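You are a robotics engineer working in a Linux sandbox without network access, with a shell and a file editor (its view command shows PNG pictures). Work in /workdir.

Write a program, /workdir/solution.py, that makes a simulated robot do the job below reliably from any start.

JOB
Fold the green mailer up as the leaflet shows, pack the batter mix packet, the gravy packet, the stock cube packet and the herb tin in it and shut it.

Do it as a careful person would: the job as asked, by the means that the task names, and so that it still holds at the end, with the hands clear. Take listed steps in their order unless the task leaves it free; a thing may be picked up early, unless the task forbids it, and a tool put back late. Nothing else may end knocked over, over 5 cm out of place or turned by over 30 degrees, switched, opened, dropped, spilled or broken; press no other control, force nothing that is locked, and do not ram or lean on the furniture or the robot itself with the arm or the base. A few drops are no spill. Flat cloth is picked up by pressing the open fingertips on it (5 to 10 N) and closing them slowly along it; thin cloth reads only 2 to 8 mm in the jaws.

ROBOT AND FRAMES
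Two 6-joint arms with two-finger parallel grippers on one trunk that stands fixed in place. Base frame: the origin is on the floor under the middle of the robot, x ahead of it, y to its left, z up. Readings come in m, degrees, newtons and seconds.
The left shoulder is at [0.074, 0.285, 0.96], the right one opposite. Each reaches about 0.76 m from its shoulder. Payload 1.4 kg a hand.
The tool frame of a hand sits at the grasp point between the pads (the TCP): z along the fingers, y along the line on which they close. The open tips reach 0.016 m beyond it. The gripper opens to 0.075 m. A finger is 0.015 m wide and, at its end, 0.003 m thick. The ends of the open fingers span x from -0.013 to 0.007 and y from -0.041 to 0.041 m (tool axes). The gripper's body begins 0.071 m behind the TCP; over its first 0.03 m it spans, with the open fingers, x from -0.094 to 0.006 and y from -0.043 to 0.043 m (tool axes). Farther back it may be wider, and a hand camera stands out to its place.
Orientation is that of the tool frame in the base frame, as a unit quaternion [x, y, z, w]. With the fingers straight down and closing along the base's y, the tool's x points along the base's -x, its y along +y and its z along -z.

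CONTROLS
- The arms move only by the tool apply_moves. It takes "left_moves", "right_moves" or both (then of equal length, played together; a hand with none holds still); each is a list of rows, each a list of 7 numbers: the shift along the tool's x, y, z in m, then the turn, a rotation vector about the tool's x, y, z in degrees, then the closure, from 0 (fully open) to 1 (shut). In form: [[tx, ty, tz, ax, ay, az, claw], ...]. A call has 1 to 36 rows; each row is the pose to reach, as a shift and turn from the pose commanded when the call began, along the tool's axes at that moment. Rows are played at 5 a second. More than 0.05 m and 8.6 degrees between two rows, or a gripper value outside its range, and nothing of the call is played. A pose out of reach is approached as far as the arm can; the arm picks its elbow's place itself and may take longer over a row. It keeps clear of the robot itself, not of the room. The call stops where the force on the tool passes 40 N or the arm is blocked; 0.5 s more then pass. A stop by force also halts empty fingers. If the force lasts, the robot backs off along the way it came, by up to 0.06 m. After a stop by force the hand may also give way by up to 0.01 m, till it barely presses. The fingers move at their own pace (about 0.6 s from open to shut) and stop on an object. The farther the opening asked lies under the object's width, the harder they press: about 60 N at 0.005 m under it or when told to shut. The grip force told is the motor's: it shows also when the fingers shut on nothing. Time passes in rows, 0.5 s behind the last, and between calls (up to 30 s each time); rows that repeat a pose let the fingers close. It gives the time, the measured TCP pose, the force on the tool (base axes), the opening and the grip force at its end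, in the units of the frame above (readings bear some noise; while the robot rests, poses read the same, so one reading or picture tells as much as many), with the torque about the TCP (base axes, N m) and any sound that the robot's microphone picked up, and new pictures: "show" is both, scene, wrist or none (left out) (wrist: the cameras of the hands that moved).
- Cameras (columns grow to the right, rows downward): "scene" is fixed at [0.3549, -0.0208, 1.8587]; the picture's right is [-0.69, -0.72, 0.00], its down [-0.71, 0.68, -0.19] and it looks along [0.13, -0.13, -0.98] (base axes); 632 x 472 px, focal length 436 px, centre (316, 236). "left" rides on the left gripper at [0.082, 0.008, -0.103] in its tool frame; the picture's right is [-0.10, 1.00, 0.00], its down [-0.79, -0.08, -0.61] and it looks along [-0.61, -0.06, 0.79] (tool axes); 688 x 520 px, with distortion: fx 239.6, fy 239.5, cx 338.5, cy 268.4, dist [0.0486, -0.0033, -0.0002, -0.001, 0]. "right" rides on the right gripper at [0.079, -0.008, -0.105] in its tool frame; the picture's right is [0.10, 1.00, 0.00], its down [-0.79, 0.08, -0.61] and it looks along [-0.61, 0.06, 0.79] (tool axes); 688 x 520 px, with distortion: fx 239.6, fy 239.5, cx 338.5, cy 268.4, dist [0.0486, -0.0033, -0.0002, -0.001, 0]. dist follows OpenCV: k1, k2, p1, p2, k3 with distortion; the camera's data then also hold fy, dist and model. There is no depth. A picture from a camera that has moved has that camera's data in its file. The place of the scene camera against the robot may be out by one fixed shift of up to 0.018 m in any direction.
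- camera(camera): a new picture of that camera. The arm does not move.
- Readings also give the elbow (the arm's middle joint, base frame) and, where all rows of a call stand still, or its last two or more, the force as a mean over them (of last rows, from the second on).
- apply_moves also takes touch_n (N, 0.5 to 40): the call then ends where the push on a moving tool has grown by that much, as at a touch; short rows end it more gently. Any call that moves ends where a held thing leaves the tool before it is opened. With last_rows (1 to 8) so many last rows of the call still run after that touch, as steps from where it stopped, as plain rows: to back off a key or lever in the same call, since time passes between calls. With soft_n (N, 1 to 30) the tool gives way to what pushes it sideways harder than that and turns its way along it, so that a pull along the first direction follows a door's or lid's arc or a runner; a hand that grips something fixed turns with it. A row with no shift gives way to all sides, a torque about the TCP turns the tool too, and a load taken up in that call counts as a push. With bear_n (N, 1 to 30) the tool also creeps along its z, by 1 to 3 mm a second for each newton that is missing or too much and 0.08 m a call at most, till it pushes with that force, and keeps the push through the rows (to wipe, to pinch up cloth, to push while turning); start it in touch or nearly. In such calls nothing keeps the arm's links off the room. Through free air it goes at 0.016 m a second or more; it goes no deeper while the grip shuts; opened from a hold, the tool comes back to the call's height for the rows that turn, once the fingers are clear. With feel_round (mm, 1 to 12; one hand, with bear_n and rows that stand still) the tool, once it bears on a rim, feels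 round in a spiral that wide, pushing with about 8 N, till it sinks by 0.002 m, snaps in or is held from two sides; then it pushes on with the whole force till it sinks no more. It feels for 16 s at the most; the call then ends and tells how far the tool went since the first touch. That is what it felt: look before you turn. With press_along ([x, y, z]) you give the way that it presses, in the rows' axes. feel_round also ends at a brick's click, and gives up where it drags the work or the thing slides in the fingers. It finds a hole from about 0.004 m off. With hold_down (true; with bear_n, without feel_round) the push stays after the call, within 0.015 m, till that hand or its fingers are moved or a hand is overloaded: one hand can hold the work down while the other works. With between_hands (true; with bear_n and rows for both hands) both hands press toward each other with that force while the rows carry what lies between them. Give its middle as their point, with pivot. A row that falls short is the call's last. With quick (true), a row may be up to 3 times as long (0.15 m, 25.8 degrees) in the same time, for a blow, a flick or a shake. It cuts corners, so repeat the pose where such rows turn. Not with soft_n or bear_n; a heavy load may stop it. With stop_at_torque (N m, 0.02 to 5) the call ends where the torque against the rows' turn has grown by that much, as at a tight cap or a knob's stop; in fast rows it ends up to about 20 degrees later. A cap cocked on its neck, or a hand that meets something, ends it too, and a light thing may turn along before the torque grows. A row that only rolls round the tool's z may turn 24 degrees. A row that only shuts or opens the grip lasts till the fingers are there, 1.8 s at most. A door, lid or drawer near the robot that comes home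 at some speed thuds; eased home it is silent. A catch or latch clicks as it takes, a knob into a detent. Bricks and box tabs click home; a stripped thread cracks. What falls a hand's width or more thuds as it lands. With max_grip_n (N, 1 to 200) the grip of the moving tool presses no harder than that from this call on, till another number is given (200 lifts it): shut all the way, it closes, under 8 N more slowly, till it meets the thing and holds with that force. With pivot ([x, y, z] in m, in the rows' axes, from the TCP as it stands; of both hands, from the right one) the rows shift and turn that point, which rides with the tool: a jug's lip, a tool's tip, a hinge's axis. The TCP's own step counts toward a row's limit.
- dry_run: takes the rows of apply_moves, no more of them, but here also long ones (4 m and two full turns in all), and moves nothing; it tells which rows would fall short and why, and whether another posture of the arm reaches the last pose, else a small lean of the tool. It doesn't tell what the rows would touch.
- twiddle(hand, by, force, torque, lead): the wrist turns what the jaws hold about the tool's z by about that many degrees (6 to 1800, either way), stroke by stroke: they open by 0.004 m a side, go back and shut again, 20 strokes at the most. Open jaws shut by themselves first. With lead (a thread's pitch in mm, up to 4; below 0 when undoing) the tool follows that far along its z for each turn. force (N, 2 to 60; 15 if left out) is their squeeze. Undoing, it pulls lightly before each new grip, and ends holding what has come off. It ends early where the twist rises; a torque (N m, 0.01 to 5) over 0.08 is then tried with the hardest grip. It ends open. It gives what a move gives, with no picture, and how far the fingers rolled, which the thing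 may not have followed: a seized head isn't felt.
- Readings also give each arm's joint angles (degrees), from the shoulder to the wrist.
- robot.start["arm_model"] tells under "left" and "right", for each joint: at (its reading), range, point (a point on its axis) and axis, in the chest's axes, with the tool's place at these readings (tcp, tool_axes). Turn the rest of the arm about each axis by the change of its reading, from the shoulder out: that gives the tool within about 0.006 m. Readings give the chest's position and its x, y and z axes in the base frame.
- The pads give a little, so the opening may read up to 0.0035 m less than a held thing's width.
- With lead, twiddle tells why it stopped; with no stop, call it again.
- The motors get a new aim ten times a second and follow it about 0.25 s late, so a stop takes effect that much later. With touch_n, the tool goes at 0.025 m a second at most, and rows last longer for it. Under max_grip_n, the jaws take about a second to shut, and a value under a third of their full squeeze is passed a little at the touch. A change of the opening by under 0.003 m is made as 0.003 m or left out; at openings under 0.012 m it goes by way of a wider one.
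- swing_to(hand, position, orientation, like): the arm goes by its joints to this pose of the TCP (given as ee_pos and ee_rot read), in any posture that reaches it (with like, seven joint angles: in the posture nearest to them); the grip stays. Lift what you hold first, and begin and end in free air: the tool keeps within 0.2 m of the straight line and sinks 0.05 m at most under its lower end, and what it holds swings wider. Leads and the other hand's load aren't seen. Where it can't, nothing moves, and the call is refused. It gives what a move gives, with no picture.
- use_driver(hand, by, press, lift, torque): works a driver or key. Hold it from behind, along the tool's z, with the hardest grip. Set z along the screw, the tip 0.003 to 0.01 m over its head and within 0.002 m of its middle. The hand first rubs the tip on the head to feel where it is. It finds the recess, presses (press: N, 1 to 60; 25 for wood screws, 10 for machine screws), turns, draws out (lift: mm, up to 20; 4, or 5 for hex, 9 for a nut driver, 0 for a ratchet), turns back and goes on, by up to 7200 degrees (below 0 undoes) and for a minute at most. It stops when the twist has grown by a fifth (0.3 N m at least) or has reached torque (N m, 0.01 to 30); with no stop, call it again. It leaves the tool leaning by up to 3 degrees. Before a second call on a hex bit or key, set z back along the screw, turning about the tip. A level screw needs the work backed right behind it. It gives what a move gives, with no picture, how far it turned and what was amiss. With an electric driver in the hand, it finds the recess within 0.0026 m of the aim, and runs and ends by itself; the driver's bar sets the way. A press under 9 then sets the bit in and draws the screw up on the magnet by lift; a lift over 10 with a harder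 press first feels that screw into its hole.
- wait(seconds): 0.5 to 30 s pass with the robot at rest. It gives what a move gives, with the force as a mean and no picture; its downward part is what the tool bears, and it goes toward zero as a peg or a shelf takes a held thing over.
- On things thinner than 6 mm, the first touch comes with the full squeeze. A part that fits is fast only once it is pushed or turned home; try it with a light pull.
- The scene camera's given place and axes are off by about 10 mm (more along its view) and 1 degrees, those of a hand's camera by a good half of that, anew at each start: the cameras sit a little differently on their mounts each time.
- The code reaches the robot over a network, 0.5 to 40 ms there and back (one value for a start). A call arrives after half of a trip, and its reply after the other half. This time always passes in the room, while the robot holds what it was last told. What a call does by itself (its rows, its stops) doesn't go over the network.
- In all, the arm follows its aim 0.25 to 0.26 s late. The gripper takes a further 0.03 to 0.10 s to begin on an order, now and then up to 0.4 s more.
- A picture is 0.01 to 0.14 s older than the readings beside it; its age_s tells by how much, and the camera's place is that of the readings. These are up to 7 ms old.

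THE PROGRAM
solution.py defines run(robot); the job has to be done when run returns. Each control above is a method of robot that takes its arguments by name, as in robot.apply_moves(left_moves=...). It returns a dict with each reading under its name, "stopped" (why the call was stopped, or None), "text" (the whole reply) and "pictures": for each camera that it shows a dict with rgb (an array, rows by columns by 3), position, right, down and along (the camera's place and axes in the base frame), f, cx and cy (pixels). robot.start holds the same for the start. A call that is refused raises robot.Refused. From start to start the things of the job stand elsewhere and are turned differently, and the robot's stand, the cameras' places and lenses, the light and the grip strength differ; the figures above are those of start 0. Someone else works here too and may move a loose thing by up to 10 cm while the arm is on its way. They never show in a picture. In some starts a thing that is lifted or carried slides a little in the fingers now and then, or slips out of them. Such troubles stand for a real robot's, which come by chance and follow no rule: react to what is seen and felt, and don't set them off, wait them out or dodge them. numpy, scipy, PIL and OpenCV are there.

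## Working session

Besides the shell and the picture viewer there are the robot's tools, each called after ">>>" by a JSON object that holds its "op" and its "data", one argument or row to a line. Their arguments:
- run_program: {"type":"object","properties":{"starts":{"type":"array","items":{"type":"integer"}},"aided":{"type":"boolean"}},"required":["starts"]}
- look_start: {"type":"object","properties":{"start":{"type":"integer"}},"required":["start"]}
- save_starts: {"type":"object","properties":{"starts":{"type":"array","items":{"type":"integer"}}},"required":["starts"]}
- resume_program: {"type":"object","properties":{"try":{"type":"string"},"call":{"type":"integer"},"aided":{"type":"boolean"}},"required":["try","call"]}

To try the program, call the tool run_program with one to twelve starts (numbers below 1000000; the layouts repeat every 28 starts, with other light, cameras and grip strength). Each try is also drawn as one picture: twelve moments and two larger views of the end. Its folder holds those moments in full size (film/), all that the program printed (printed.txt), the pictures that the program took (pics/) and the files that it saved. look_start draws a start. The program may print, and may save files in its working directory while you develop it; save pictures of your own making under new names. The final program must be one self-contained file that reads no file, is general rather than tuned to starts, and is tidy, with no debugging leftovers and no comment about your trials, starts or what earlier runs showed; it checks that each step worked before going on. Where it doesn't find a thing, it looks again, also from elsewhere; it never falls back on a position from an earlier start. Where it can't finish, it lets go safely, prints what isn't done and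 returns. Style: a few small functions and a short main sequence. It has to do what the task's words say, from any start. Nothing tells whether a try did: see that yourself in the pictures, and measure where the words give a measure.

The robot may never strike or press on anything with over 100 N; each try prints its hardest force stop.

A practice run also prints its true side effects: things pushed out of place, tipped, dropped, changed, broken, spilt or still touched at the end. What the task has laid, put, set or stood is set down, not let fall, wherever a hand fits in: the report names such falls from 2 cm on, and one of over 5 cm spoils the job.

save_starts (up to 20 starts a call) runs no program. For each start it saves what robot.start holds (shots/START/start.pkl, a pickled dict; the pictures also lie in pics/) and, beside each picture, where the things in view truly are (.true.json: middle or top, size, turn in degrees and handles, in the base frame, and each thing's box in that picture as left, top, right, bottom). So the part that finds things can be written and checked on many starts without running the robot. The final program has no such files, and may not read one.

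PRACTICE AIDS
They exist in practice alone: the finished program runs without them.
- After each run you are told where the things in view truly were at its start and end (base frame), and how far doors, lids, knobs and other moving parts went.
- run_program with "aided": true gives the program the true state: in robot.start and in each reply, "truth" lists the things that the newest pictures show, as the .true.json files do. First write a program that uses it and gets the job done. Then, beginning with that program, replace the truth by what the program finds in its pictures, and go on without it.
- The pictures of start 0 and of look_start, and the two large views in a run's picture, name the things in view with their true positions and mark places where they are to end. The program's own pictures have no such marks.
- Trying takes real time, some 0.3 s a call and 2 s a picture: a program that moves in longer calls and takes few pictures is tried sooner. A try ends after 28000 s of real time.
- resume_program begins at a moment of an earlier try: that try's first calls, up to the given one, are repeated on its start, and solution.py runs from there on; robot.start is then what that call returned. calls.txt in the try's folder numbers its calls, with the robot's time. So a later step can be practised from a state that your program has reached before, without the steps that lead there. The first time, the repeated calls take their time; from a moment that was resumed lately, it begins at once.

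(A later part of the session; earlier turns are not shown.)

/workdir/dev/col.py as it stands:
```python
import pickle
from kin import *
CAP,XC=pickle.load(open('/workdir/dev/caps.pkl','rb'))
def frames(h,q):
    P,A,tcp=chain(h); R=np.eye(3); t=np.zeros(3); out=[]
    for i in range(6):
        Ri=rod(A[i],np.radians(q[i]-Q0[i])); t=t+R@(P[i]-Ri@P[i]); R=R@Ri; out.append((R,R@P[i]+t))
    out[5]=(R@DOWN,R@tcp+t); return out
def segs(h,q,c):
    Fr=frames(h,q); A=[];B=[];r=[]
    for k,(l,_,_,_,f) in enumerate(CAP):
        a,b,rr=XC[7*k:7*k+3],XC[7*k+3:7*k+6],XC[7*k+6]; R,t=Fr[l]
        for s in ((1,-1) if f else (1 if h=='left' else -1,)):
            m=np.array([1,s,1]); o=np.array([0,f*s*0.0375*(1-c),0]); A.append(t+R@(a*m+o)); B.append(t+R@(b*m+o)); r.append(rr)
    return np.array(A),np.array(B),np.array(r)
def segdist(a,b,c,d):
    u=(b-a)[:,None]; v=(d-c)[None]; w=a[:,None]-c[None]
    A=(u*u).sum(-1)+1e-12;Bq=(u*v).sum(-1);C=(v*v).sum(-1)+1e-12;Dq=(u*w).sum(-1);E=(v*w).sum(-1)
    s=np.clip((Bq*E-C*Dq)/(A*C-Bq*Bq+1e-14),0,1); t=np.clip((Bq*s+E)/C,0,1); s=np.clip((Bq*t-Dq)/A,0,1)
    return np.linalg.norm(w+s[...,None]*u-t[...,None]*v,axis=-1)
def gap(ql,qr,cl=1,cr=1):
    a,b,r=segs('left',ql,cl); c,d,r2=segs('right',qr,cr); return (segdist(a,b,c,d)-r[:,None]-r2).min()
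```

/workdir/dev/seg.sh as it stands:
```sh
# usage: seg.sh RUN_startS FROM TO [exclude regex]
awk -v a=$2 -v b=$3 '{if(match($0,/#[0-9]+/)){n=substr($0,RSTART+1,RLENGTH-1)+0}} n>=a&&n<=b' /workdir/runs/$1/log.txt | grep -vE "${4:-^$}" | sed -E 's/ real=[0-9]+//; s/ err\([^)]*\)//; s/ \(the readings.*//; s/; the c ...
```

```bash
cd /workdir && sed -n 1,230p src/e_fold.py; cat dev/mk.sh; ls dev | tr '\n' ' ' | cut -c1-1500
```

```text
# ---------------------------------------------------------------- finding and placing the mailer

SQUARE_ON = -90.0
BEST_SPOT = vec(385, 180, TABLE)
SURVEY = (
    {'left': ((340, 370, 130), (-90, -90, 15)), 'right': ((350, -60, 130), (90, 90, 15))},
    {'left': ((330, 300, 150), (0, 0, 20)), 'right': ((330, -10, 140), (20, 60, 30))},
    {'left': ((390, 280, 120), (80, -90, 40)), 'right': ((390, 20, 120), (-40, 80, 42))},
)


def repeat(rig, done, action, *arguments, tries=3):
    """Do something, with more effort each time, till new pictures show that it is done. Tells whether they do.

    A hand that the action leaves pressing goes on holding the mailer.
    """
    for effort in range(tries):
        if done():
            return True
        try:
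            action(rig, *arguments, effort)
        except Stopped as stop:
            print(f'Stopped in {action.__name__}: {stop}')
            let_go(rig)
        look_it_over(rig)
    return done()


def until(rig, done, action, *arguments):
    """Repeat something that the job can't go on without."""
    if not repeat(rig, done, action, *arguments, tries=5):
        raise Unfinished(action.__name__.replace('_', ' ') + " didn't work")


def look_it_over(rig):
    """Look at the mailer and, if it doesn't show as expected, again from farther off and with its walls in doubt."""
    arms = [rig.left, rig.right]
    for farther in (0, 45, 80, 20):
        try:
            for arm in arms:
                if not arm.is_pressing():
                    arm.stand_back(farther)
            expected = rig.tracker.frame()[0]
            rig.look()
            if np.linalg.norm(rig.from_base(expected)) < 70:
                return
        except Stopped:
            let_go(rig)
            arms.reverse()
            rig.unsure += ['back', 'front']
    raise Unfinished("the mailer isn't to be seen")


def let_go(rig):
    for arm in rig.arms.values():
        if arm.is_pressing() or arm.crowding([arm.aim()]) > 200:
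            place, rot = arm.aim()[:2]
            rise = max(210 - place[2], 20) if place[2] > 110 else 20
            with suppress(Stopped):
                arm.withdraw(min(arm.opening() + 27, FULL_GAP) * (arm.opening() > 1), rise * UP - 70 * rot[:, 2])


def survey(rig):
    """Find the mailer, and look at it from several sides to learn the arms' errors."""
    rig.tracker.assume('place', [*BEST_SPOT[:2], SQUARE_ON], vec(20, 20, 5))
    views = []
    for poses in 2 * SURVEY:
        with suppress(Stopped):
            for hand, (place, leaning) in poses.items():
                rig.arms[hand].travel(rig.local(Aim(vec(*place), lean(*leaning), 0)))
            if not views:
                rig.tracker.locate([rig.view(camera) for camera in ('scene', *SIDE)], 260, 180)
            views += rig.look()
        if len(views) == 3 * len(SURVEY):
            rig.spot = free_spot(rig.tracker, views)
            return
    raise Unfinished("the mailer isn't to be seen")


def free_spot(tracker, views):
    """A place for the flat mailer in good reach of both arms and clear of what isn't bare table."""
    grid = np.array([(x, y, TABLE) for x in range(310, 740, 8) for y in range(-110, 420, 8)])
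    votes = np.zeros(len(grid))
    for view in views:
        lens = tracker.lens(view)[0]
        seen = view.shows(lens, tracker.balls(view), grid) & (tracker.shape().distance(grid) > 10)
        columns, rows = np.int32(view.pixels(lens, grid[seen])).T
        warmth = np.log(view.rgb[rows, columns] + 10.0) @ vec(1, 0, -1)
        if seen.any():
            votes[seen] += np.where(warmth < np.percentile(warmth, 65) - 0.22, 1, -1)
    taken = grid[votes > 0]
    spots = [BEST_SPOT + vec(x, y, 0) for x in range(-18, 1, 6) for y in range(0, 81, 8)]
    return min(spots, key=lambda spot: np.sum(Shape({}, spot, SQUARE_ON).distance(taken) < 28)
               + np.linalg.norm(spot - BEST_SPOT) / 6)


def lies_at(rig, spot):
    origin, yaw = rig.tracker.frame()
    return np.linalg.norm(origin - spot) < 16 and cos(yaw - SQUARE_ON) > cos(5)


def toward(rig, spot, share):
    """The shift and turn that take the mailer a share of the way to a spot."""
    yaw = rig.tracker.frame()[1]
    return share * rig.from_base(spot), rz(share * atan(sin(SQUARE_ON - yaw), cos(SQUARE_ON - yaw)))


def reaching(arm, place):
    """Shut fingers at a place, leaning clear of the trunk near the shoulder, and out for more reach far from it."""
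    distance, bearing = arm.from_shoulder(place)
    roll = bearing + arm.side * np.interp(distance, [380, 480], [15, 0])
    return Aim(place, lean(roll, bearing, np.interp(distance, [290, 360, 420, 620], [-28, 0, 0, 42])), 0)


def touch_down(rig, aims):
    """Lower the fingertips onto the table. Gives the heights at which the arms feel it, allowing for their give."""
    rig.move({arm: [shifted(aim, 16 * UP)] for arm, aim in aims.items()}, step=18, track=3, hold=3)
    rig.move({arm: [aim, Aim(force=-6 * UP)] for arm, aim in aims.items()}, step=5, force_step=3, hold=2, keep=True)
    return {arm: arm.felt_place()[2] + 3 for arm in aims}


NOTCHES = vec(((-171, 69), (171, -69)), ((-171, -69), (171, 69)), ((-100, 261), (171, -69)), ((-171, -69), (100, 261)))


def slide_blank(rig, effort):
    """Catch the flat blank between two fingertips in opposite notches, and slide it to its spot.

    A fingertip that trails wedges itself against the table, so it is led higher the more it trails.
    """
    def at(arm, notch, clear, height, share=0):
        shift, rot = toward(rig, rig.spot, share)
        return reaching(arm, shift + rot @ vec(*notch + clear * np.sign(notch), height))

    def lead(share, **options):
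        rot = toward(rig, rig.spot, share)[1]
        rig.move({arm: [shifted(at(arm, notch, 0, table[arm], share), ahead[arm])._replace(
            force=rot @ vec(*-1.5 * np.sign(notch), -2.5))] for arm, notch in notches.items()}, **options)

    notches = min((dict(zip(rig.arms.values(), pair)) for pair in NOTCHES), key=lambda notches: sum(
        arm.crowding([at(arm, notch, 15, 50, share) for share in (0, 0.5, 1)], False) for arm, notch in notches.items()))
    for arm, notch in notches.items():
        arm.travel(at(arm, notch, 14, 80))
    rig.look()
    table = touch_down(rig, {arm: at(arm, notch, 14, 0) for arm, notch in notches.items()})
    ahead = dict.fromkeys(notches, vec(0, 0, 0))
    lead(0, step=5)
    way = max(np.linalg.norm(at(arm, notch, 0, 0, 1).place[:2] - notch) for arm, notch in notches.items())
    for share in np.minimum(np.arange(20, way + 70, 20) / way, 1):
        lead(share, step=7, hold=0)
        for arm in notches:
            lag = (arm.aim().place - arm.felt_place()) * LEVEL
            ahead[arm] = np.clip(0.4 * ahead[arm] + 0.5 * lag, -20, 20)
            ahead[arm][2] = 0.2 * max(np.linalg.norm(lag) - 12, 0)
    rig.move({arm: [at(arm, notch, 4, 12, 1)._replace(force=NO_FORCE), at(arm, notch, 10, 60, 1)]
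              for arm, notch in notches.items()}, step=16, force_step=1.5, hold=0)
    rig.tracker.assume('place', [*rig.spot[:2], SQUARE_ON], vec(10, 10, 3))


def carry_mailer(rig, spot, effort):
    def carrying(held):
        return [Aim(shift + rot @ held.place + 2 * UP, rot @ held.rot, 0, NO_FORCE)
                for shift, rot in (toward(rig, spot, share) for share in (0, 0.5, 1))]

    arm = min(rig.arms.values(), key=lambda arm: arm.crowding(carrying(on_front(arm, 40, 90)), False) // 300)
    arm.other.stand_back()
    grip_front(arm, 40, 3)
    arm.move(*carrying(arm.aim()), step=10, turn_step=3, track=2, most=7 + effort, hold=3)
    rig.tracker.assume('place', [*spot[:2], SQUARE_ON], vec(10, 10, 3))
    arm.withdraw(gap=30)


def bring_to(rig, spot):
    repeat(rig, lambda: lies_at(rig, spot), carry_mailer, spot)


# ---------------------------------------------------------------- holding the mailer

def bear_down(arm, aim, force):
    """Lower the fingertips onto the card and keep pressing."""
    arm.move(Aim(aim.place + 10 * UP), step=15, track=3)
    if force > 10 and arm.joints[2] < 31:
        raise Stopped('the arm is stretched too far to press')
    arm.move(aim, Aim(force=-3 * UP), step=4, track=2, most=1.5)
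    arm.move(Aim(force=-force * UP), force_step=4, hold=2, keep=True)


def press_on(arm, aim, force):
    arm.lead_with()
    arm.approach(shifted(aim, 40 * (UP - aim.rot[:, 2])))
    bear_down(arm, aim, force)


def on_front(arm, x, angle):
    inward = 90 + 90 * arm.side
    return Aim(Shape({'front': angle}).point('front', arm.side * x, -106.5), rx(90 - angle) @ lean(inward, inward, 31))


def grip_front(arm, x, force):
    """Take the front wall by its top, hold it upright and press it down."""
    arm.lead_with()
    arm.approach(shifted(on_front(arm, x, arm.rig.angle('front')), 75 * UP)._replace(gap=38))
    arm.move(on_front(arm, x, arm.rig.angle('front')), step=15, track=3)
    arm.grip(0, 50)
    arm.move(on_front(arm, x, 89)._replace(force=-force * UP), force_step=3)


def hold_floor(rig, place, rot, gap=0):
    if not rig.right.is_pressing():
        press_on(rig.right, Aim(vec(*place, CARD), rot, gap), 19)


def tip_up(arm, pivot, angle):
    """Lift the gripped front wall, so that the mailer tips about a line across it. Gives the aim that sets it down."""
    held, line = arm.aim(), vec(0, pivot, 0)
    arm.move(Aim(force=NO_FORCE), Aim(line + rx(-angle) @ (held.place - line), rx(-angle) @ held.rot),
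             step=12, force_step=5, track=4, hold=2)
    return held


# ---------------------------------------------------------------- the front and back walls

def expect_wall(rig, wall):
    """Folding a wall far over bends its ears back."""
    rig.expect(wall, 89)
    for hand in SIDE:
        rig.expect(f'{hand} {wall} ear', -28)


# usage: bash dev/mk.sh ["python lines"]  -> development solution.py
cd /workdir; cat src/[a-z]_*.py > dev/core.py; cat dev/core.py dev/wrap.py > solution.py; echo "$1" >> solution.py
__pycache__ allf.py areas.py b2.sh best.pkl boxm.py brief.sh build.sh cam.py capfit.py caps.pkl cmplook.py col.py core.py dry.pkl e1.py ed.py errfit.py evalook.py findtest.py fit0.py fnd.py inbox.py items.py jl.py kin.py layouts.pkl lib.py lid.txt loctest.py mk.sh mock.py mock2.py mont.py names.py ops.py packchk.py pk.txt plan.py poses.pkl refine.py relook.py seg.sh sh2.sh sh3.sh show.sh slidechk.py snaps.py st.py sum.sh sweep.py t1.py t2.py t3.py tints.pkl vis.py wrap.py 
```

```bash
cd /workdir && ls runs/138_start152/pics | grep png | tail -75 | tr '\n' ' '
```

```text
842_scene.png 844_right.png 846_right.png 862_right.png 863_scene.png 865_right.png 866_scene.png 869_left.png 870_scene.png 871_left.png 872_right.png 895_scene.png 896_left.png 897_right.png 900_scene.png 901_left.png 902_right.png 905_left.png 906_scene.png 907_left.png 908_right.png 911_scene.png 912_left.png 913_right.png 916_scene.png 917_left.png 918_right.png 921_left.png 922_scene.png 923_left.png 924_right.png 927_scene.png 928_left.png 929_right.png 931_right.png 932_scene.png 933_left.png 934_right.png 937_scene.png 938_left.png 939_right.png 942_scene.png 943_left.png 944_right.png 946_right.png 947_scene.png 949_right.png 950_scene.png 952_right.png 955_right.png 956_scene.png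 957_left.png 958_right.png 961_scene.png 962_left.png 963_right.png 966_scene.png 967_left.png 968_right.png 971_right.png 972_scene.png 973_left.png 974_right.png 977_scene.png 978_left.png 979_right.png 982_scene.png 983_left.png 984_right.png 987_scene.png 988_left.png 989_right.png 992_scene.png 993_left.png 994_right.png 
```

```bash
cd /workdir && cat dev/mont.py | head -20; ls runs/138_start152/pics | grep png | sort -n | tail -110 | head -45 | tr '\n' ' '
```

```text
import sys
from PIL import Image
out,cols,sc=sys.argv[1],int(sys.argv[2]),float(sys.argv[3]); ims=[]
for f in sys.argv[4:]:
    crop=None; rot=False
    if f.endswith('^'): rot=True; f=f[:-1]
    if '@' in f: f,c=f.split('@'); crop=tuple(map(int,c.split(',')))
    im=Image.open(f).convert('RGB')
    if crop: im=im.crop(crop)
    if rot: im=im.rotate(180)
    ims.append(im.resize((int(im.width*sc),int(im.height*sc)),Image.LANCZOS))
w,h=max(i.width for i in ims),max(i.height for i in ims)
W=Image.new('RGB',(w*cols,h*((len(ims)+cols-1)//cols)))
for k,i in enumerate(ims): W.paste(i,(w*(k%cols),h*(k//cols)))
W.save('/workdir/view/'+out+'.png')
681_right.png 683_right.png 697_left.png 719_scene.png 720_left.png 721_right.png 724_right.png 739_scene.png 740_left.png 741_right.png 743_right.png 745_right.png 748_left.png 765_scene.png 766_left.png 767_right.png 769_right.png 771_right.png 773_right.png 787_right.png 788_scene.png 789_left.png 790_right.png 805_scene.png 806_left.png 807_right.png 809_right.png 811_right.png 812_scene.png 815_left.png 835_scene.png 836_left.png 837_right.png 839_right.png 841_right.png 842_scene.png 844_right.png 846_right.png 862_right.png 863_scene.png 865_right.png 866_scene.png 869_left.png 870_scene.png 871_left.png 
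```

```bash
cd /workdir/runs/138_start152/pics && python3 /workdir/dev/mont.py m152 3 0.7 812_scene.png 835_scene.png 842_scene.png 846_right.png 863_scene.png 866_scene.png 869_left.png 870_scene.png 872_right.png
```

```text
(no output)
```

View /workdir/view/m152.png

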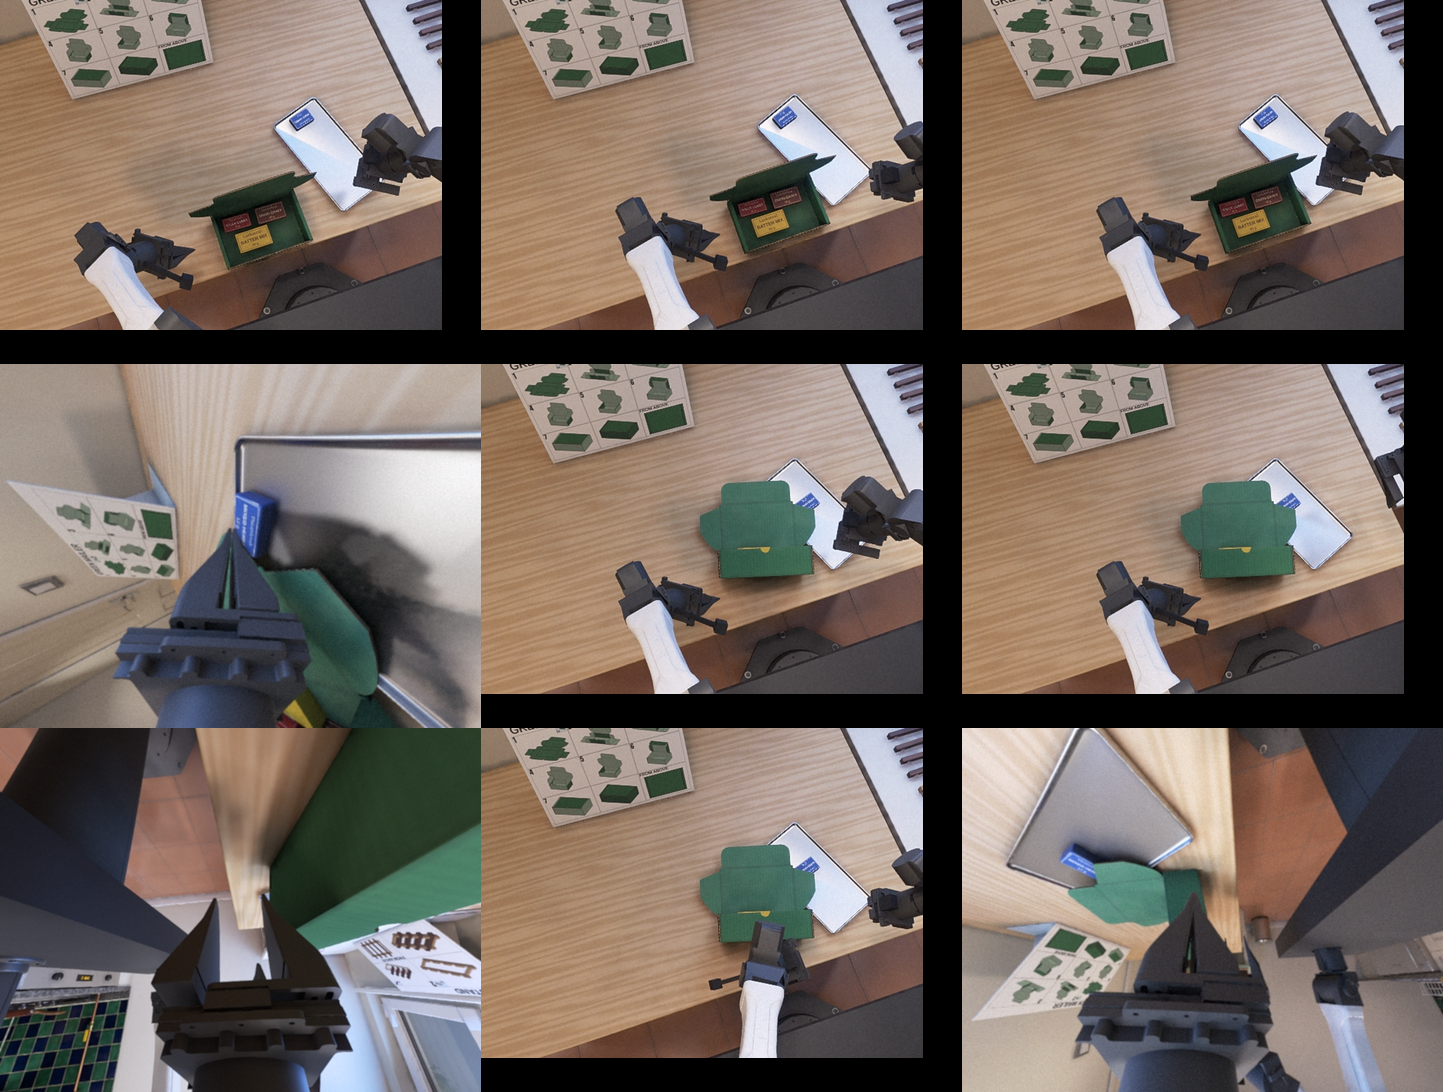

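```bash
cd /workdir && cat dev/wrap.py | head -150; cd runs/138_start152/pics && python3 /workdir/dev/mont.py m152b 2 0.9 841_right.png 844_right.png 846_right.png 862_right.png
```

```text
"""appended to the core for development runs: logging, saved views, checkpoints"""
import sys,os,pickle,traceback,time
sys.path.insert(0,'/workdir/dev')
from col import gap as _armgap
_TRUE={'front':'front wall','back':'back wall','lid':'lid','tuck':'tuck flap'}; _AB={'front':'F','back':'B','lid':'Lid','tuck':'Tk'}
for _h in SIDE:
    for _n,_a,_t in(('front ear','Fe','front ear'),('back ear','Be','back ear'),('wing','W','lid wing'),('outer','O','outer wall'),('top','T','wall top'),('inner','I','inner wall')):
        _TRUE[f'{_h} {_n}']=f'{_h} {_t}'; _AB[f'{_h} {_n}']=_h[0].upper()+_a
class _D: n=0; truth={}; shown={}; now={}; m=None; dep=0; t0=time.time(); where={}
def _log(*a):
    with open('log.txt','a') as f: print(*a,file=f)
def _f(v): return ' '.join(str(int(round(x))) for x in v)
def _tag():
    fr=sys._getframe(2); names=[]
    while fr:
        n=fr.f_code.co_name
        if not n.startswith(('_','<')) and n not in('move','until','run','grip'): names.append(n)
        if n=='run': break
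        fr=fr.f_back
    return '<'.join(names[:2] if names and names[0] in('withdraw','press_on','travel','approach') else names[:1])
class _Robot:
    def __init__(s,r): s.r=r; s.start=r.start; s.Refused=r.Refused; s.see(r.start)
    def see(s,r):
        _D.now={t['name'].replace('green mailer ',''):t for t in r.get('truth',[])}; _D.truth.update(_D.now)
    def __getattr__(s,k):
        def call(**kw):
            r=getattr(s.r,k)(**kw); _D.n+=1; s.see(r)
            for a,b in r.items():
                if 'out of reach' in a or 'leant' in a or a=='heard' or (a=='stopped' and b): _log(f'   !#{_D.n}',a[:40],str(b)[:110])
            if r.get('stopped') and 'blocked' in r['stopped']: open('blocked.txt','a').write(r['text']+'\n')
            if 'left_ee_pos' in r:
                g=_armgap(read_joints(r,'left'),read_joints(r,'right'),1-r['left_finger_gap']/.075,1-r['right_finger_gap']/.075)
                if g<.008: _log(f'   !#{_D.n} GAP',round(g*1000))
            return r
        return call
def _changes():
    t=''; m=_D.now.get('green mailer')
    if m:
        v=vec(m['centre'][0]*1000,m['centre'][1]*1000,m['yaw'])
        if _D.m is None: _D.m=v
        d=v-_D.m
        if abs(d).max()>1.9 or m['tilt']>2: t+=f" M+({_f(rz(-v[2])@vec(d[0],d[1],0)+d[2]*UP)} t{m['tilt']})"; _D.m=v
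    for k,n in _TRUE.items():
        if n in _D.now and abs(_D.now[n]['now']-_D.shown.get(k,0))>1.9: _D.shown[k]=_D.now[n]['now']; t+=f" {_AB[k]}={_D.shown[k]:.0f}"
    for n,x in _D.now.items():
        if 'packet' in n or 'tin' in n or 'tray' in n:
            v=vec(*(1000*vec(*x['centre'])-TABLE*UP),x.get('yaw',0),x.get('tilt',0))
            if abs(v-_D.where.setdefault(n,v)).max()>3: _D.where[n]=v; t+=f' {n[:5]}({_f(v)})'
    return t
def _state(arm):
    a,b=arm.aim(),arm.aim_at(arm.reading())
    return f"{arm.hand[0]}({_f(b.place)}) e({_f(b.place-a.place)}) F({_f(vec(*arm.rig.reply[arm.hand+'_contact_force'])@arm.rig.axes())}) g{arm.opening():.0f}"
_move,_grip,_update,_until,_near,_play=Rig.move,Arm.grip,Tracker.update,repeat,nearest_joints,Rig.play
def _m(s,paths,**k):
    _D.miss=0; _D.tag=_tag()
    try: _move(s,paths,**k)
    finally:
        c=_changes()
        if c or _D.miss or not _D.tag.startswith(('travel','withdraw')) or any(np.linalg.norm(a.felt_place()-a.aim().place)>14 for a in paths):
            _log(f'#{_D.n} {_D.tag}',' '.join(_state(a) for a in paths)+c,f'IK!{_D.miss:.0f}' if _D.miss else '')
def _p(s,orders,grip=None):
    _play(s,orders,grip)
    if any(v in getattr(_D,'tag','') for v in VERBOSE): _log(f'     #{_D.n}',' '.join(_state(a) for a in s.arms.values() if a in orders[0] or a.is_pressing())+_changes())
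def _g(s,*a,**k):
    _D.tag=''; _grip(s,*a,**k)
    if not _tag().startswith('withdraw'): _log(f'#{_D.n} grip',_state(s)+_changes())
def _nj(hand,place,rot,point,errors):
    q=_near(hand,place,rot,point,errors); e=np.linalg.norm(turn_between(posture(hand,q+errors(q)).rot,rot))
    if e>1: _D.miss=max(getattr(_D,'miss',0),e)
    return q
def _u(T,views,unsure,touched):
    os.makedirs('v',exist_ok=True); t0=time.process_time()
    pack=lambda v:{**{k:(tuple(x) if k=='given' else x) for k,x in v.__dict__.items() if k not in('green','tint','rgb')},'rgb':cv2.imencode('.png',v.rgb)[1]}
    pickle.dump(([pack(v) for v in views],{k:x for k,x in T.__dict__.items()},list(unsure),touched,_D.truth),open(f'v/{_D.n}.pkl','wb'))
    res=[]; st=Tracker.settle
    def spy(*a): res.append(st(*a)); return res[-1]
    tip=lambda v:(lambda P:rz(-T.frame()[1])@(P.tcp+P.rot@FINGERTIP-T.frame()[0]))(posture(v.camera,v.joints[v.camera]+T.joint_errors(v.camera,v.joints[v.camera])))
    a=tip(views[-1]) if views[-1].camera!='scene' else 0
    Tracker.settle=spy
    try: ok=_update(T,views,unsure,touched)
    finally: Tracker.settle=st
    t=f"#{_D.n} LOOK {''.join(v.camera[0] for v in views)} {' '.join(f'{x:.2f}' for x in res)}"
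    if len(views)==1 and views[0].camera!='scene': t+=f' d({_f(tip(views[0])-a)})'
    else: t+=f" at({_f(T['place'])})"
    m=_D.truth.get('green mailer')
    if m: t+=f" err({_f(T['place']-vec(m['centre'][0]*1000,m['centre'][1]*1000,m['yaw']))})"
    for k,n in _TRUE.items():
        tr=_D.truth.get(n,{}).get('now')
        if k in unsure or (tr is not None and abs(T[k][0]-tr)>7 and len(views)>1 and _AB[k][1:] not in('T','I')): t+=f" {_AB[k]}~{T[k][0]:.0f}"+(f"/{tr:.0f}" if tr is not None else '')
    _log(t+_changes()); return ok
def _save(rig,name):
    os.makedirs('st',exist_ok=True)
    arms={h:{k:(tuple(x) if k in('told','post') else x) for k,x in a.__dict__.items() if k!='rig'} for h,a in rig.arms.items()}
    own={k:x for k,x in rig.__dict__.items() if k not in('robot','arms','left','right','tracker')}; own['set_in']={tuple(k):x for k,x in rig.set_in.items()}; own['reply']={k:x for k,x in rig.reply.items() if k!='pictures'}
    pickle.dump((own,arms,rig.tracker.__dict__,_D.step,_D.n,_D.truth),open(f'st/{_D.n}.pkl','wb'))
    _log(f'== #{_D.n} {name} t={rig.reply["clock"]:.0f} real={time.time()-_D.t0:.0f}')
class _Halt(BaseException): pass
def repeat(rig,done,action,*args,**k):
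    def _act(*a):
        name=' '.join([action.__name__]+[x if isinstance(x,str) else x.hand if isinstance(x,Arm) else x.name[:5] for x in args if isinstance(x,(str,Arm,Item))]+[str(a[-1])])
        _save(rig,name)
        if STOP and re.search(STOP,name): raise _Halt
        action(*a)
    _act.__name__=action.__name__; return _until(rig,done,_act,*args,**k)
Rig.move,Arm.grip,Tracker.update,nearest_joints,Rig.play=_m,_g,_u,_nj,_p
def _load(rig,path):
    own,arms,T,first,_D.n,_D.truth=pickle.load(open(path,'rb')); rig.__dict__.update(own); rig.tracker.__dict__.update(T)
    for h,a in arms.items(): rig.arms[h].__dict__.update(a); rig.arms[h].told=Aim(*a['told']); rig.arms[h].post=Aim(*rig.arms[h].post)
    _D.shown={k:_D.truth[n]['now'] for k,n in _TRUE.items() if n in _D.truth}; return first
def run(robot):
    rig=Rig(_Robot(robot)); first=_load(rig,RESUME) if RESUME else 0
    try:
        for _D.step in range(first,len(STEPS)):
            if _D.step in SKIP: continue
            if _D.step>first: _save(rig,'STEP '+STEPS[_D.step][0])
            STEPS[_D.step][1](rig)
        _save(rig,'END')
    except _Halt: pass
    except Exception as e: _log('EXC',repr(e),[(x.name,x.lineno) for x in traceback.extract_tb(e.__traceback__) if not x.name.startswith(('_','until'))][-4:])
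    print(open('log.txt').read().strip().split('\n')[-1][:200])
_find,_fit,_packed=find,fit_top,is_packed
def is_packed(rig,item):
    r=_packed(rig,item); x,m=_D.truth.get(item.name),_D.truth.get('green mailer'); t=f'PACK #{_D.n} {item.name[:5]} {r}'
    if x and m: t+=f" true({_f(rz(-m['yaw'])@(vec(*x['centre'])-m['centre'])*1000)} y{(x['yaw']-m['yaw']+90)%180-90:.0f} t{x['tilt']})"
    if item in rig.set_in: _log(t)
    return r
def fit_top(*a): r=_fit(*a); _D.sc.append(r.score); return r
def find(rig,view,item,plane,reach):
    _D.sc=[]; top=_find(rig,view,item,plane,reach)
    t=f'#{_D.n} FIND {view.camera[0]} {item.name[:5]} '+'/'.join(f'{x:.2f}' for x in _D.sc); x=_D.truth.get(item.name)
    if top:
        yaw=atan(top.rot[1,0],top.rot[0,0]); t+=f' at({_f(top.place)} {yaw:.0f})'
        if x: t+=f" err({_f(rig.to_base(top.place)[:2]-1000*vec(*x['centre'][:2]))} {(yaw+rig.tracker.frame()[1]-x['yaw']+90)%180-90:.0f})"
    os.makedirs('f',exist_ok=True); cv2.imwrite(f'f/{_D.n}_{item.name[:4]}.png',view.rgb[...,::-1])
    pickle.dump(({k:(tuple(x) if k=='given' else x) for k,x in view.__dict__.items() if k not in('green','tint','rgb')},tuple(rig.lens(view)),tuple(plane),reach),open(f'f/{_D.n}_{item.name[:4]}.pkl','wb'))
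    _log(t); return top
RESUME=STOP=None; VERBOSE=(); SKIP=()
def mark(*names):
    "checkpoints before these functions"
    for n in names:
        def _w(*a,_f0=globals()[n],_n=n):
            _save(a[0] if isinstance(a[0],Rig) else a[0].rig,'before '+_n)
            if STOP and re.search(STOP,'before '+_n): raise _Halt
            return _f0(*a)
        globals()[n]=_w
def snap(rig,name,cams=('scene','left','right')):
    "pictures for the developer alone"
    t={}
    for c in cams:
        im=rig.robot.camera(camera=c)['pictures'][c]['rgb']; t.update(_D.now); cv2.imwrite(f'snap_{name}_{c}.png',(im if c=='scene' else im[::-1,::-1])[...,::-1])
```

View /workdir/view/m152b.png

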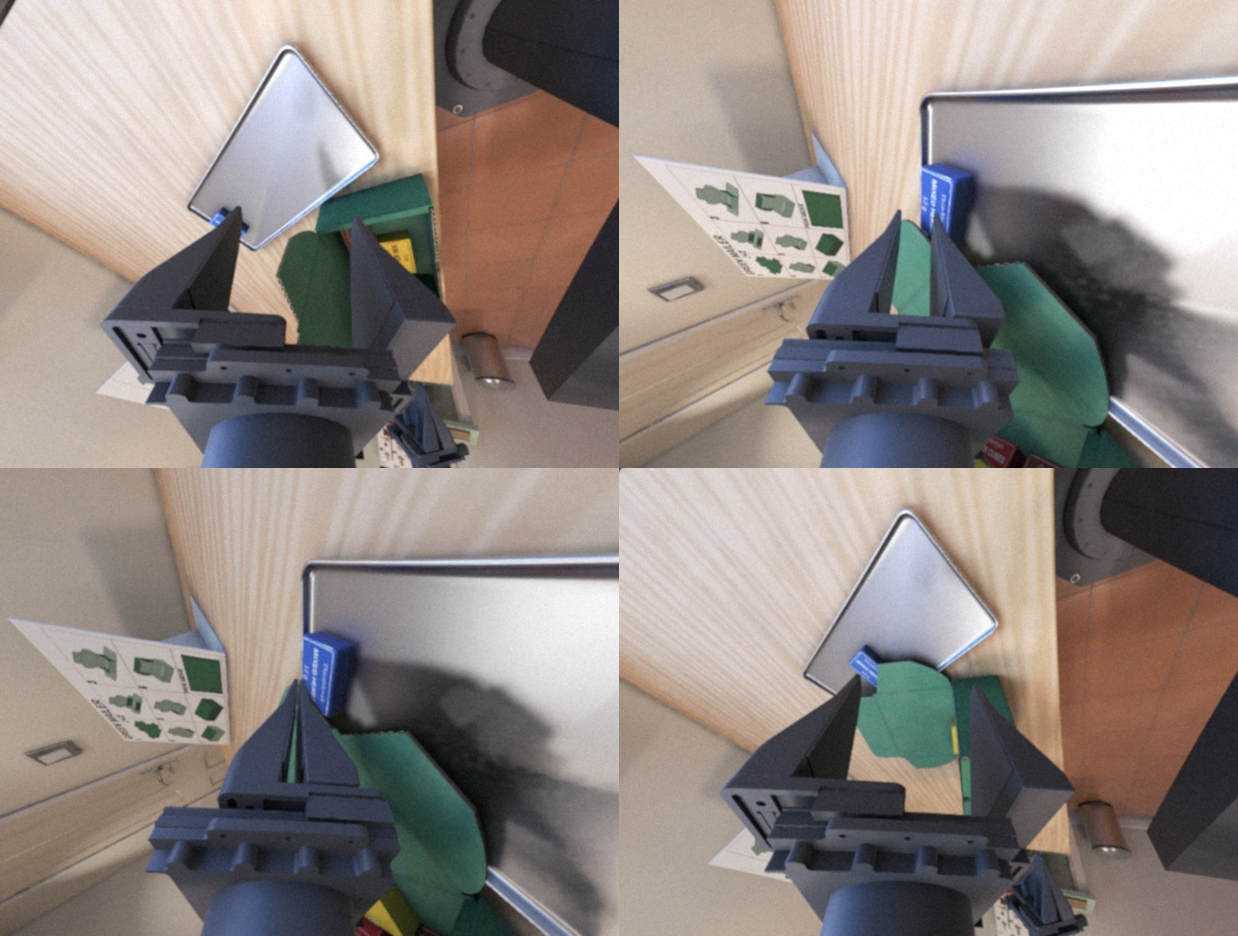

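```bash
cd /workdir && bash dev/mk.sh "STOP=r'STEP fold the lid|^(?!slide|lift_front|pack).* 4\$|pack_item herb  1'" && tail -1 solution.py
```

```text
STOP=r'STEP fold the lid|^(?!slide|lift_front|pack).* 4$|pack_item herb  1'
```

>>> {"op": "run_program", "data": {
  "starts": [152],
  "aided": true
}}

```text
start 152: the program ran to its end; ended at 1290 s after 914 calls; force stops 0; side effects: none; picture: runs/139_start152/film.png
truly, at the start (base frame, m): green mailer middle [0.46, 0.295, 0.741], turned -121.0 degrees; batter mix packet middle [0.398, -0.112, 0.755], turned 111.0 degrees; green mailer inside top [0.464, 0.292, 0.743], turned -121.0 degrees; gravy packet middle [0.468, -0.089, 0.754], turned 106.0 degrees; stock cube packet middle [0.539, -0.066, 0.753], turned 110.0 degrees; herb tin middle [0.609, -0.043, 0.754], turned 105.0 degrees; green mailer right front ear middle [0.307, 0.229, 0.741], turned to -0.0 degrees (shut 90.0, open 0.0); green mailer right outer wall middle [0.388, 0.174, 0.741], turned to 0.0 degrees (shut 90.0, open 0.0); green mailer right wall top middle [0.369, 0.143, 0.741], turned to 0.0 degrees (shut 90.0, open 0.0); green mailer right inner wall middle [0.351, 0.112, 0.741], turned to 0.0 degrees (shut 90.0, open 0.0); green mailer front wall middle [0.375, 0.345, 0.741], turned to 0.0 degrees (shut 90.0, open 0.0); green mailer right back ear middle [0.475, 0.129, 0.741], turned to 0.0 degrees (shut 90.0, open 0.0); green mailer back wall middle [0.545, 0.244, 0.741], turned to -0.0 degrees (shut 90.0, open 0.0); green mailer left front ear middle [0.446, 0.46, 0.741], turned to -0.0 degrees (shut 90.0, open 0.0); green mailer right lid wing middle [0.568, 0.089, 0.741], turned to 0.0 degrees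 (shut 90.0, open 0.0); green mailer left outer wall middle [0.533, 0.416, 0.741], turned to 0.0 degrees (shut 90.0, open 0.0)
truly, at the end (base frame, m): green mailer middle [0.448, 0.071, 0.807], turned -157.0 degrees; green mailer inside top [0.449, 0.069, 0.803], turned -157.0 degrees; green mailer front wall middle [0.458, 0.049, 0.877], turned to 89.6 degrees (shut 90.0, open 0.0); green mailer left outer wall middle [0.561, 0.085, 0.811], turned to 89.6 degrees (shut 90.0, open 0.0); green mailer left lid wing middle [0.615, -0.008, 0.76], turned to -0.9 degrees (shut 90.0, open 0.0); green mailer lid middle [0.503, -0.054, 0.76], turned to 1.1 degrees (shut 90.0, open 0.0); green mailer right outer wall middle [0.362, -0.002, 0.811], turned to 89.6 degrees (shut 90.0, open 0.0); small steel tray middle [0.51, -0.091, 0.746], turned 113.0 degrees; green mailer tuck flap middle [0.54, -0.14, 0.774], turned to -0.6 degrees (shut 90.0, open 0.0); green mailer right lid wing middle [0.392, -0.104, 0.76], turned to 1.2 degrees (shut 90.0, open 0.0); pot stand frame middle [0.605, -0.565, 0.749], turned -90.0 degrees; dark slat middle [0.705, -0.535, 0.749], turned -88.0 degrees
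truly, parts that move: green mailer right front ear turns from 90 (shut) to 0 (open) degrees: -0 at the start, -55.1 to 159.9 on the way, 89.6 at the end; green mailer right outer wall turns from 90 (shut) to 0 (open) degrees: 0 at the start, 0 to 90.4 on the way, 89.6 at the end; green mailer right wall top turns from 90 (shut) to 0 (open) degrees: 0 at the start, 0 to 99.7 on the way, 82.9 at the end; green mailer right inner wall turns from 90 (shut) to 0 (open) degrees: 0 at the start, 0 to 100.4 on the way, 96.4 at the end; green mailer front wall turns from 90 (shut) to 0 (open) degrees: 0 at the start, 0 to 155.2 on the way, 89.6 at the end; green mailer right back ear turns from 90 (shut) to 0 (open) degrees: 0 at the start, -59.7 to 156 on the way, 89.6 at the end; green mailer back wall turns from 90 (shut) to 0 (open) degrees: -0 at the start, -0 to 157.2 on the way, 90.5 at the end; green mailer left front ear turns from 90 (shut) to 0 (open) degrees: -0 at the start, -59.1 to 160.9 on the way, 89.6 at the end
Stopped in pack_item: the jaws missed the gravy packet
Stopped in carry_mailer: the pictures don't show the mailer as expected
Stopped in carry_mailer: the pictures don't show the mailer as expected
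EXC Unfinished("the herb tin isn't to be seen") [('repeat', 984), ('pack_item', 1899), ('reach_for', 1889), ('search', 1754)]
```

```bash
cd /workdir; ls runs | tail -2; bash dev/seg.sh 139_start152 560 900 'bear_down' | cut -c1-170 | tail -90
```

```text
138_start155
139_start152
== #719 carry_mailer 0 t=1011
#722 LOOK l 0.82 d(0 4 0)
#725 grip_front l(-39 -69 40) e(1 -2 -1) F(0 0 1) g38 
#726 grip l(-39 -69 40) e(1 -2 -1) F(0 -1 0) g2 M+(1 2 0 t0)
#727 grip_front l(-40 -69 40) e(0 -2 -2) F(0 -1 3) g2 
#733 carry_mailer l(-98 -76 42) e(-2 -4 -1) F(0 1 -2) g2 M+(-58 -9 0 t1) 
#741 LOOK slr 0.78 at(363 168 -90)
#743 LOOK r 0.80 d(-1 3 1)
#745 FIND r batte 0.98/0.83 at(285 38 25 20)
#747 FIND r batte 0.87/0.61 at(283 36 25 23)
#750 lower r(276 34 40) e(-1 1 -1) F(0 1 0) g66 
#755 lower r(281 38 7) e(-2 2 3) F(-2 -1 5) g66 
#756 pick_up r(281 38 8) e(-2 2 -1) F(-2 0 4) g66 
#757 grip r(285 37 8) e(3 1 -1) F(0 0 0) g47
#758 pick_up r(287 33 61) e(5 -2 -3) F(0 0 -2) g47 
#759 travel<carry_in r(193 -10 108) e(3 0 -2) F(0 3 -1) g47 
#760 travel<carry_in r(8 -29 97) e(4 -7 -9) F(4 -3 -1) g47 
#761 LOOK r 0.31 d(0 0 0)
#764 LOOK slr 0.72 at(363 168 -90)
#768 lower r(-28 -20 43) e(-2 2 3) F(2 -1 0) g47 
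#773 lower r(-39 -21 12) e(-2 1 8) F(2 -1 4) g47 
#776 withdraw<set_down r(-1 -17 97) e(-5 5 1) F(-3 2 0) g57 M+(3 -6 1 t0) 
#781 LOOK slr 0.75 at(358 166 -89)
#783 LOOK r 0.75 d(-1 2 0)
#783 FIND r batte 0.92/0.70 at(-34 -16 25 1)
PACK #783 batte True true(-31 -15 13 y0 t0)
== #783 pack_item herb  0 t=1099
#785 FIND r herb  0.28/0.34
#786 FIND s herb  0.87/0.82 at(209 247 23 9)
== #786 carry_mailer 0 t=1103
#789 LOOK l 0.89 d(1 2 0)
#792 grip_front l(-40 -64 41) e(0 3 -1) F(1 1 1) g38 
#793 grip l(-39 -66 40) e(1 2 -1) F(-1 0 4) g2 M+(0 3 -1 t0)
#794 grip_front l(-40 -66 40) e(0 1 -2) F(-1 -1 7) g2 
#802 carry_mailer l(59 -60 42) e(-1 -2 -2) F(-2 -3 -1) g2 M+(95 6 1 t0) 
#810 LOOK slr 0.73 at(369 68 -89)
#812 LOOK r 0.84 d(0 1 0)
#814 FIND r herb  0.24/0.26
#815 FIND s herb  0.86/0.83 at(114 242 23 9)
#816 travel<close_in r(120 236 44) e(6 -5 -22) F(0 -1 0) g27 M+(-34 13 -10 t81) small(510 -91 6 113 0) 
#817 FIND r herb  0.80/0.75 at(121 246 23 19)
#818 travel<close_in r(123 247 64) e(2 2 -2) F(-1 2 -2) g0 M+(0 0 0 t81) 
#819 FIND r herb  0.97/0.86 at(121 250 23 19)
#822 lower r(119 255 39) e(0 -2 -6) F(0 -2 0) g0 M+(0 0 0 t81) 
#826 lower r(109 281 19) e(-2 2 1) F(1 -1 2) g0 M+(0 2 0 t83) RW=2 
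#831 draw_nearer r(142 195 19) e(2 1 1) F(0 2 1) g0 M+(-5 -45 -16 t82) Tk=-3 
#832 withdraw<draw_nearer r(143 196 20) e(2 2 2) F(0 1 0) g0 M+(0 0 0 t82) 
#833 withdraw<draw_nearer r(139 199 103) e(-1 6 10) F(-1 2 -2) g0 M+(0 1 0 t82) Tk=-1 
#834 travel<search r(199 24 167) e(1 -4 -3) F(2 -2 0) g75 M+(0 0 0 t82) 
#835 FIND r herb  0.87/0.83 at(154 157 23 9)
== #835 carry_mailer 0 t=1172
#836 travel<stand_back r(200 -38 151) e(0 2 1) F(0 1 1) g39 M+(0 0 0 t82) 
#837 travel<approach l(-40 -69 118) e(0 -1 1) F(1 1 0) g38 M+(0 0 0 t82) 
#838 LOOK l 0.26 d(0 0 0) M+(0 0 0 t82)
#841 LOOK slr 0.21 0.26 at(369 68 -89) M+(0 0 0 t82)
#842 travel<stand_back l(-171 -12 168) e(-1 -2 -2) F(1 -2 0) g0 M+(0 0 0 t82) 
#843 travel<stand_back r(200 -38 151) e(0 2 1) F(0 2 0) g0 M+(0 0 0 t82) 
#846 LOOK slr 0.21 0.33 at(414 96 -116) M+(0 0 0 t82)
== #846 carry_mailer 1 t=1191
#847 travel<stand_back r(198 -39 150) e(-2 1 0) F(-1 1 1) g0 M+(0 0 0 t82) 
#848 travel<approach l(-41 -74 120) e(-1 -6 3) F(-1 0 1) g38 M+(14 27 -3 t87) Lid=4 RW=6 
#849 LOOK l 0.07 d(0 0 0) M+(0 0 0 t87)
#852 LOOK slr 0.41 0.41 at(427 71 -118) M+(0 0 0 t87)
#855 grip_front l(-40 -70 39) e(0 -2 -2) F(0 -3 2) g38 M+(-11 41 -10 t89) RW=2 
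#856 grip l(-39 -66 38) e(1 1 -3) F(0 -1 1) g0 M+(1 -4 0 t85) Lid=1
#857 grip_front l(-40 -70 37) e(0 -2 -4) F(0 -1 0) g0 M+(1 -1 0 t85) 
#865 carry_mailer l(-6 -145 44) e(0 3 1) F(-1 1 -1) g0 M+(0 -2 0 t83) 
#866 withdraw<carry_mailer l(-39 -65 44) e(1 2 1) F(0 1 0) g0 M+(0 0 0 t83) 
#868 withdraw<carry_mailer l(-39 -65 118) e(1 2 -1) F(0 0 -2) g30 M+(0 0 0 t83) 
#869 travel<stand_back l(-170 -13 169) e(0 -3 -1) F(1 -1 0) g0 M+(0 0 0 t83) 
#870 travel<stand_back r(203 -43 147) e(3 -3 -3) F(0 -1 0) g0 M+(0 0 0 t83) 
#873 LOOK slr 0.17 0.36 at(456 43 -128) M+(0 0 0 t83)
#874 travel<stand_back l(-215 -11 197) e(-1 -1 -5) F(2 -2 0) g0 M+(0 0 0 t83) 
#875 travel<stand_back r(243 -38 183) e(-2 2 1) F(-1 0 1) g0 M+(0 0 0 t83) 
#878 LOOK slr 0.32 0.33 at(449 39 -124) M+(0 0 0 t83)
== #878 carry_mailer 2 t=1234
#879 travel<stand_back r(203 -42 144) e(3 -2 -6) F(0 -1 -1) g0 M+(0 0 0 t83) 
#880 travel<approach l(-45 -65 120) e(-5 2 4) F(-1 1 1) g38 M+(72 6 -22 t55) 
#881 LOOK l 0.12 d(0 0 0) M+(0 0 0 t55)
#884 LOOK slr 0.07 0.15 at(449 39 -124) M+(0 0 0 t55)
#885 travel<stand_back l(-170 -12 168) e(0 -2 -2) F(1 -1 -1) g0 M+(-1 28 -1 t81) 
#886 travel<stand_back r(203 -42 145) e(3 -2 -5) F(1 -1 0) g0 M+(0 0 0 t81) 
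#889 LOOK slr 0.05 0.33 at(386 -48 -151) M+(0 0 0 t81)
#890 travel<stand_back l(-210 -10 194) e(5 0 -8) F(0 0 -1) g0 M+(0 0 0 t81) 
#891 travel<stand_back r(247 -42 183) e(2 -2 2) F(-2 0 0) g0 M+(0 0 0 t81) LW=-1 
#894 LOOK slr 0.27 0.28 at(384 -49 -150) M+(0 0 0 t81)
#895 travel<look_inside r(15 -10 113) e(5 0 -2) F(2 0 0) g75 M+(-106 -8 -6 t83) 
#896 LOOK r 0.10 d(0 0 0) M+(0 0 0 t83)
#899 LOOK slr 0.11 0.31 at(482 5 -156) M+(0 0 0 t83)
#900 travel<search r(131 92 175) e(1 2 5) F(0 0 0) g75 M+(0 0 0 t83) 
```

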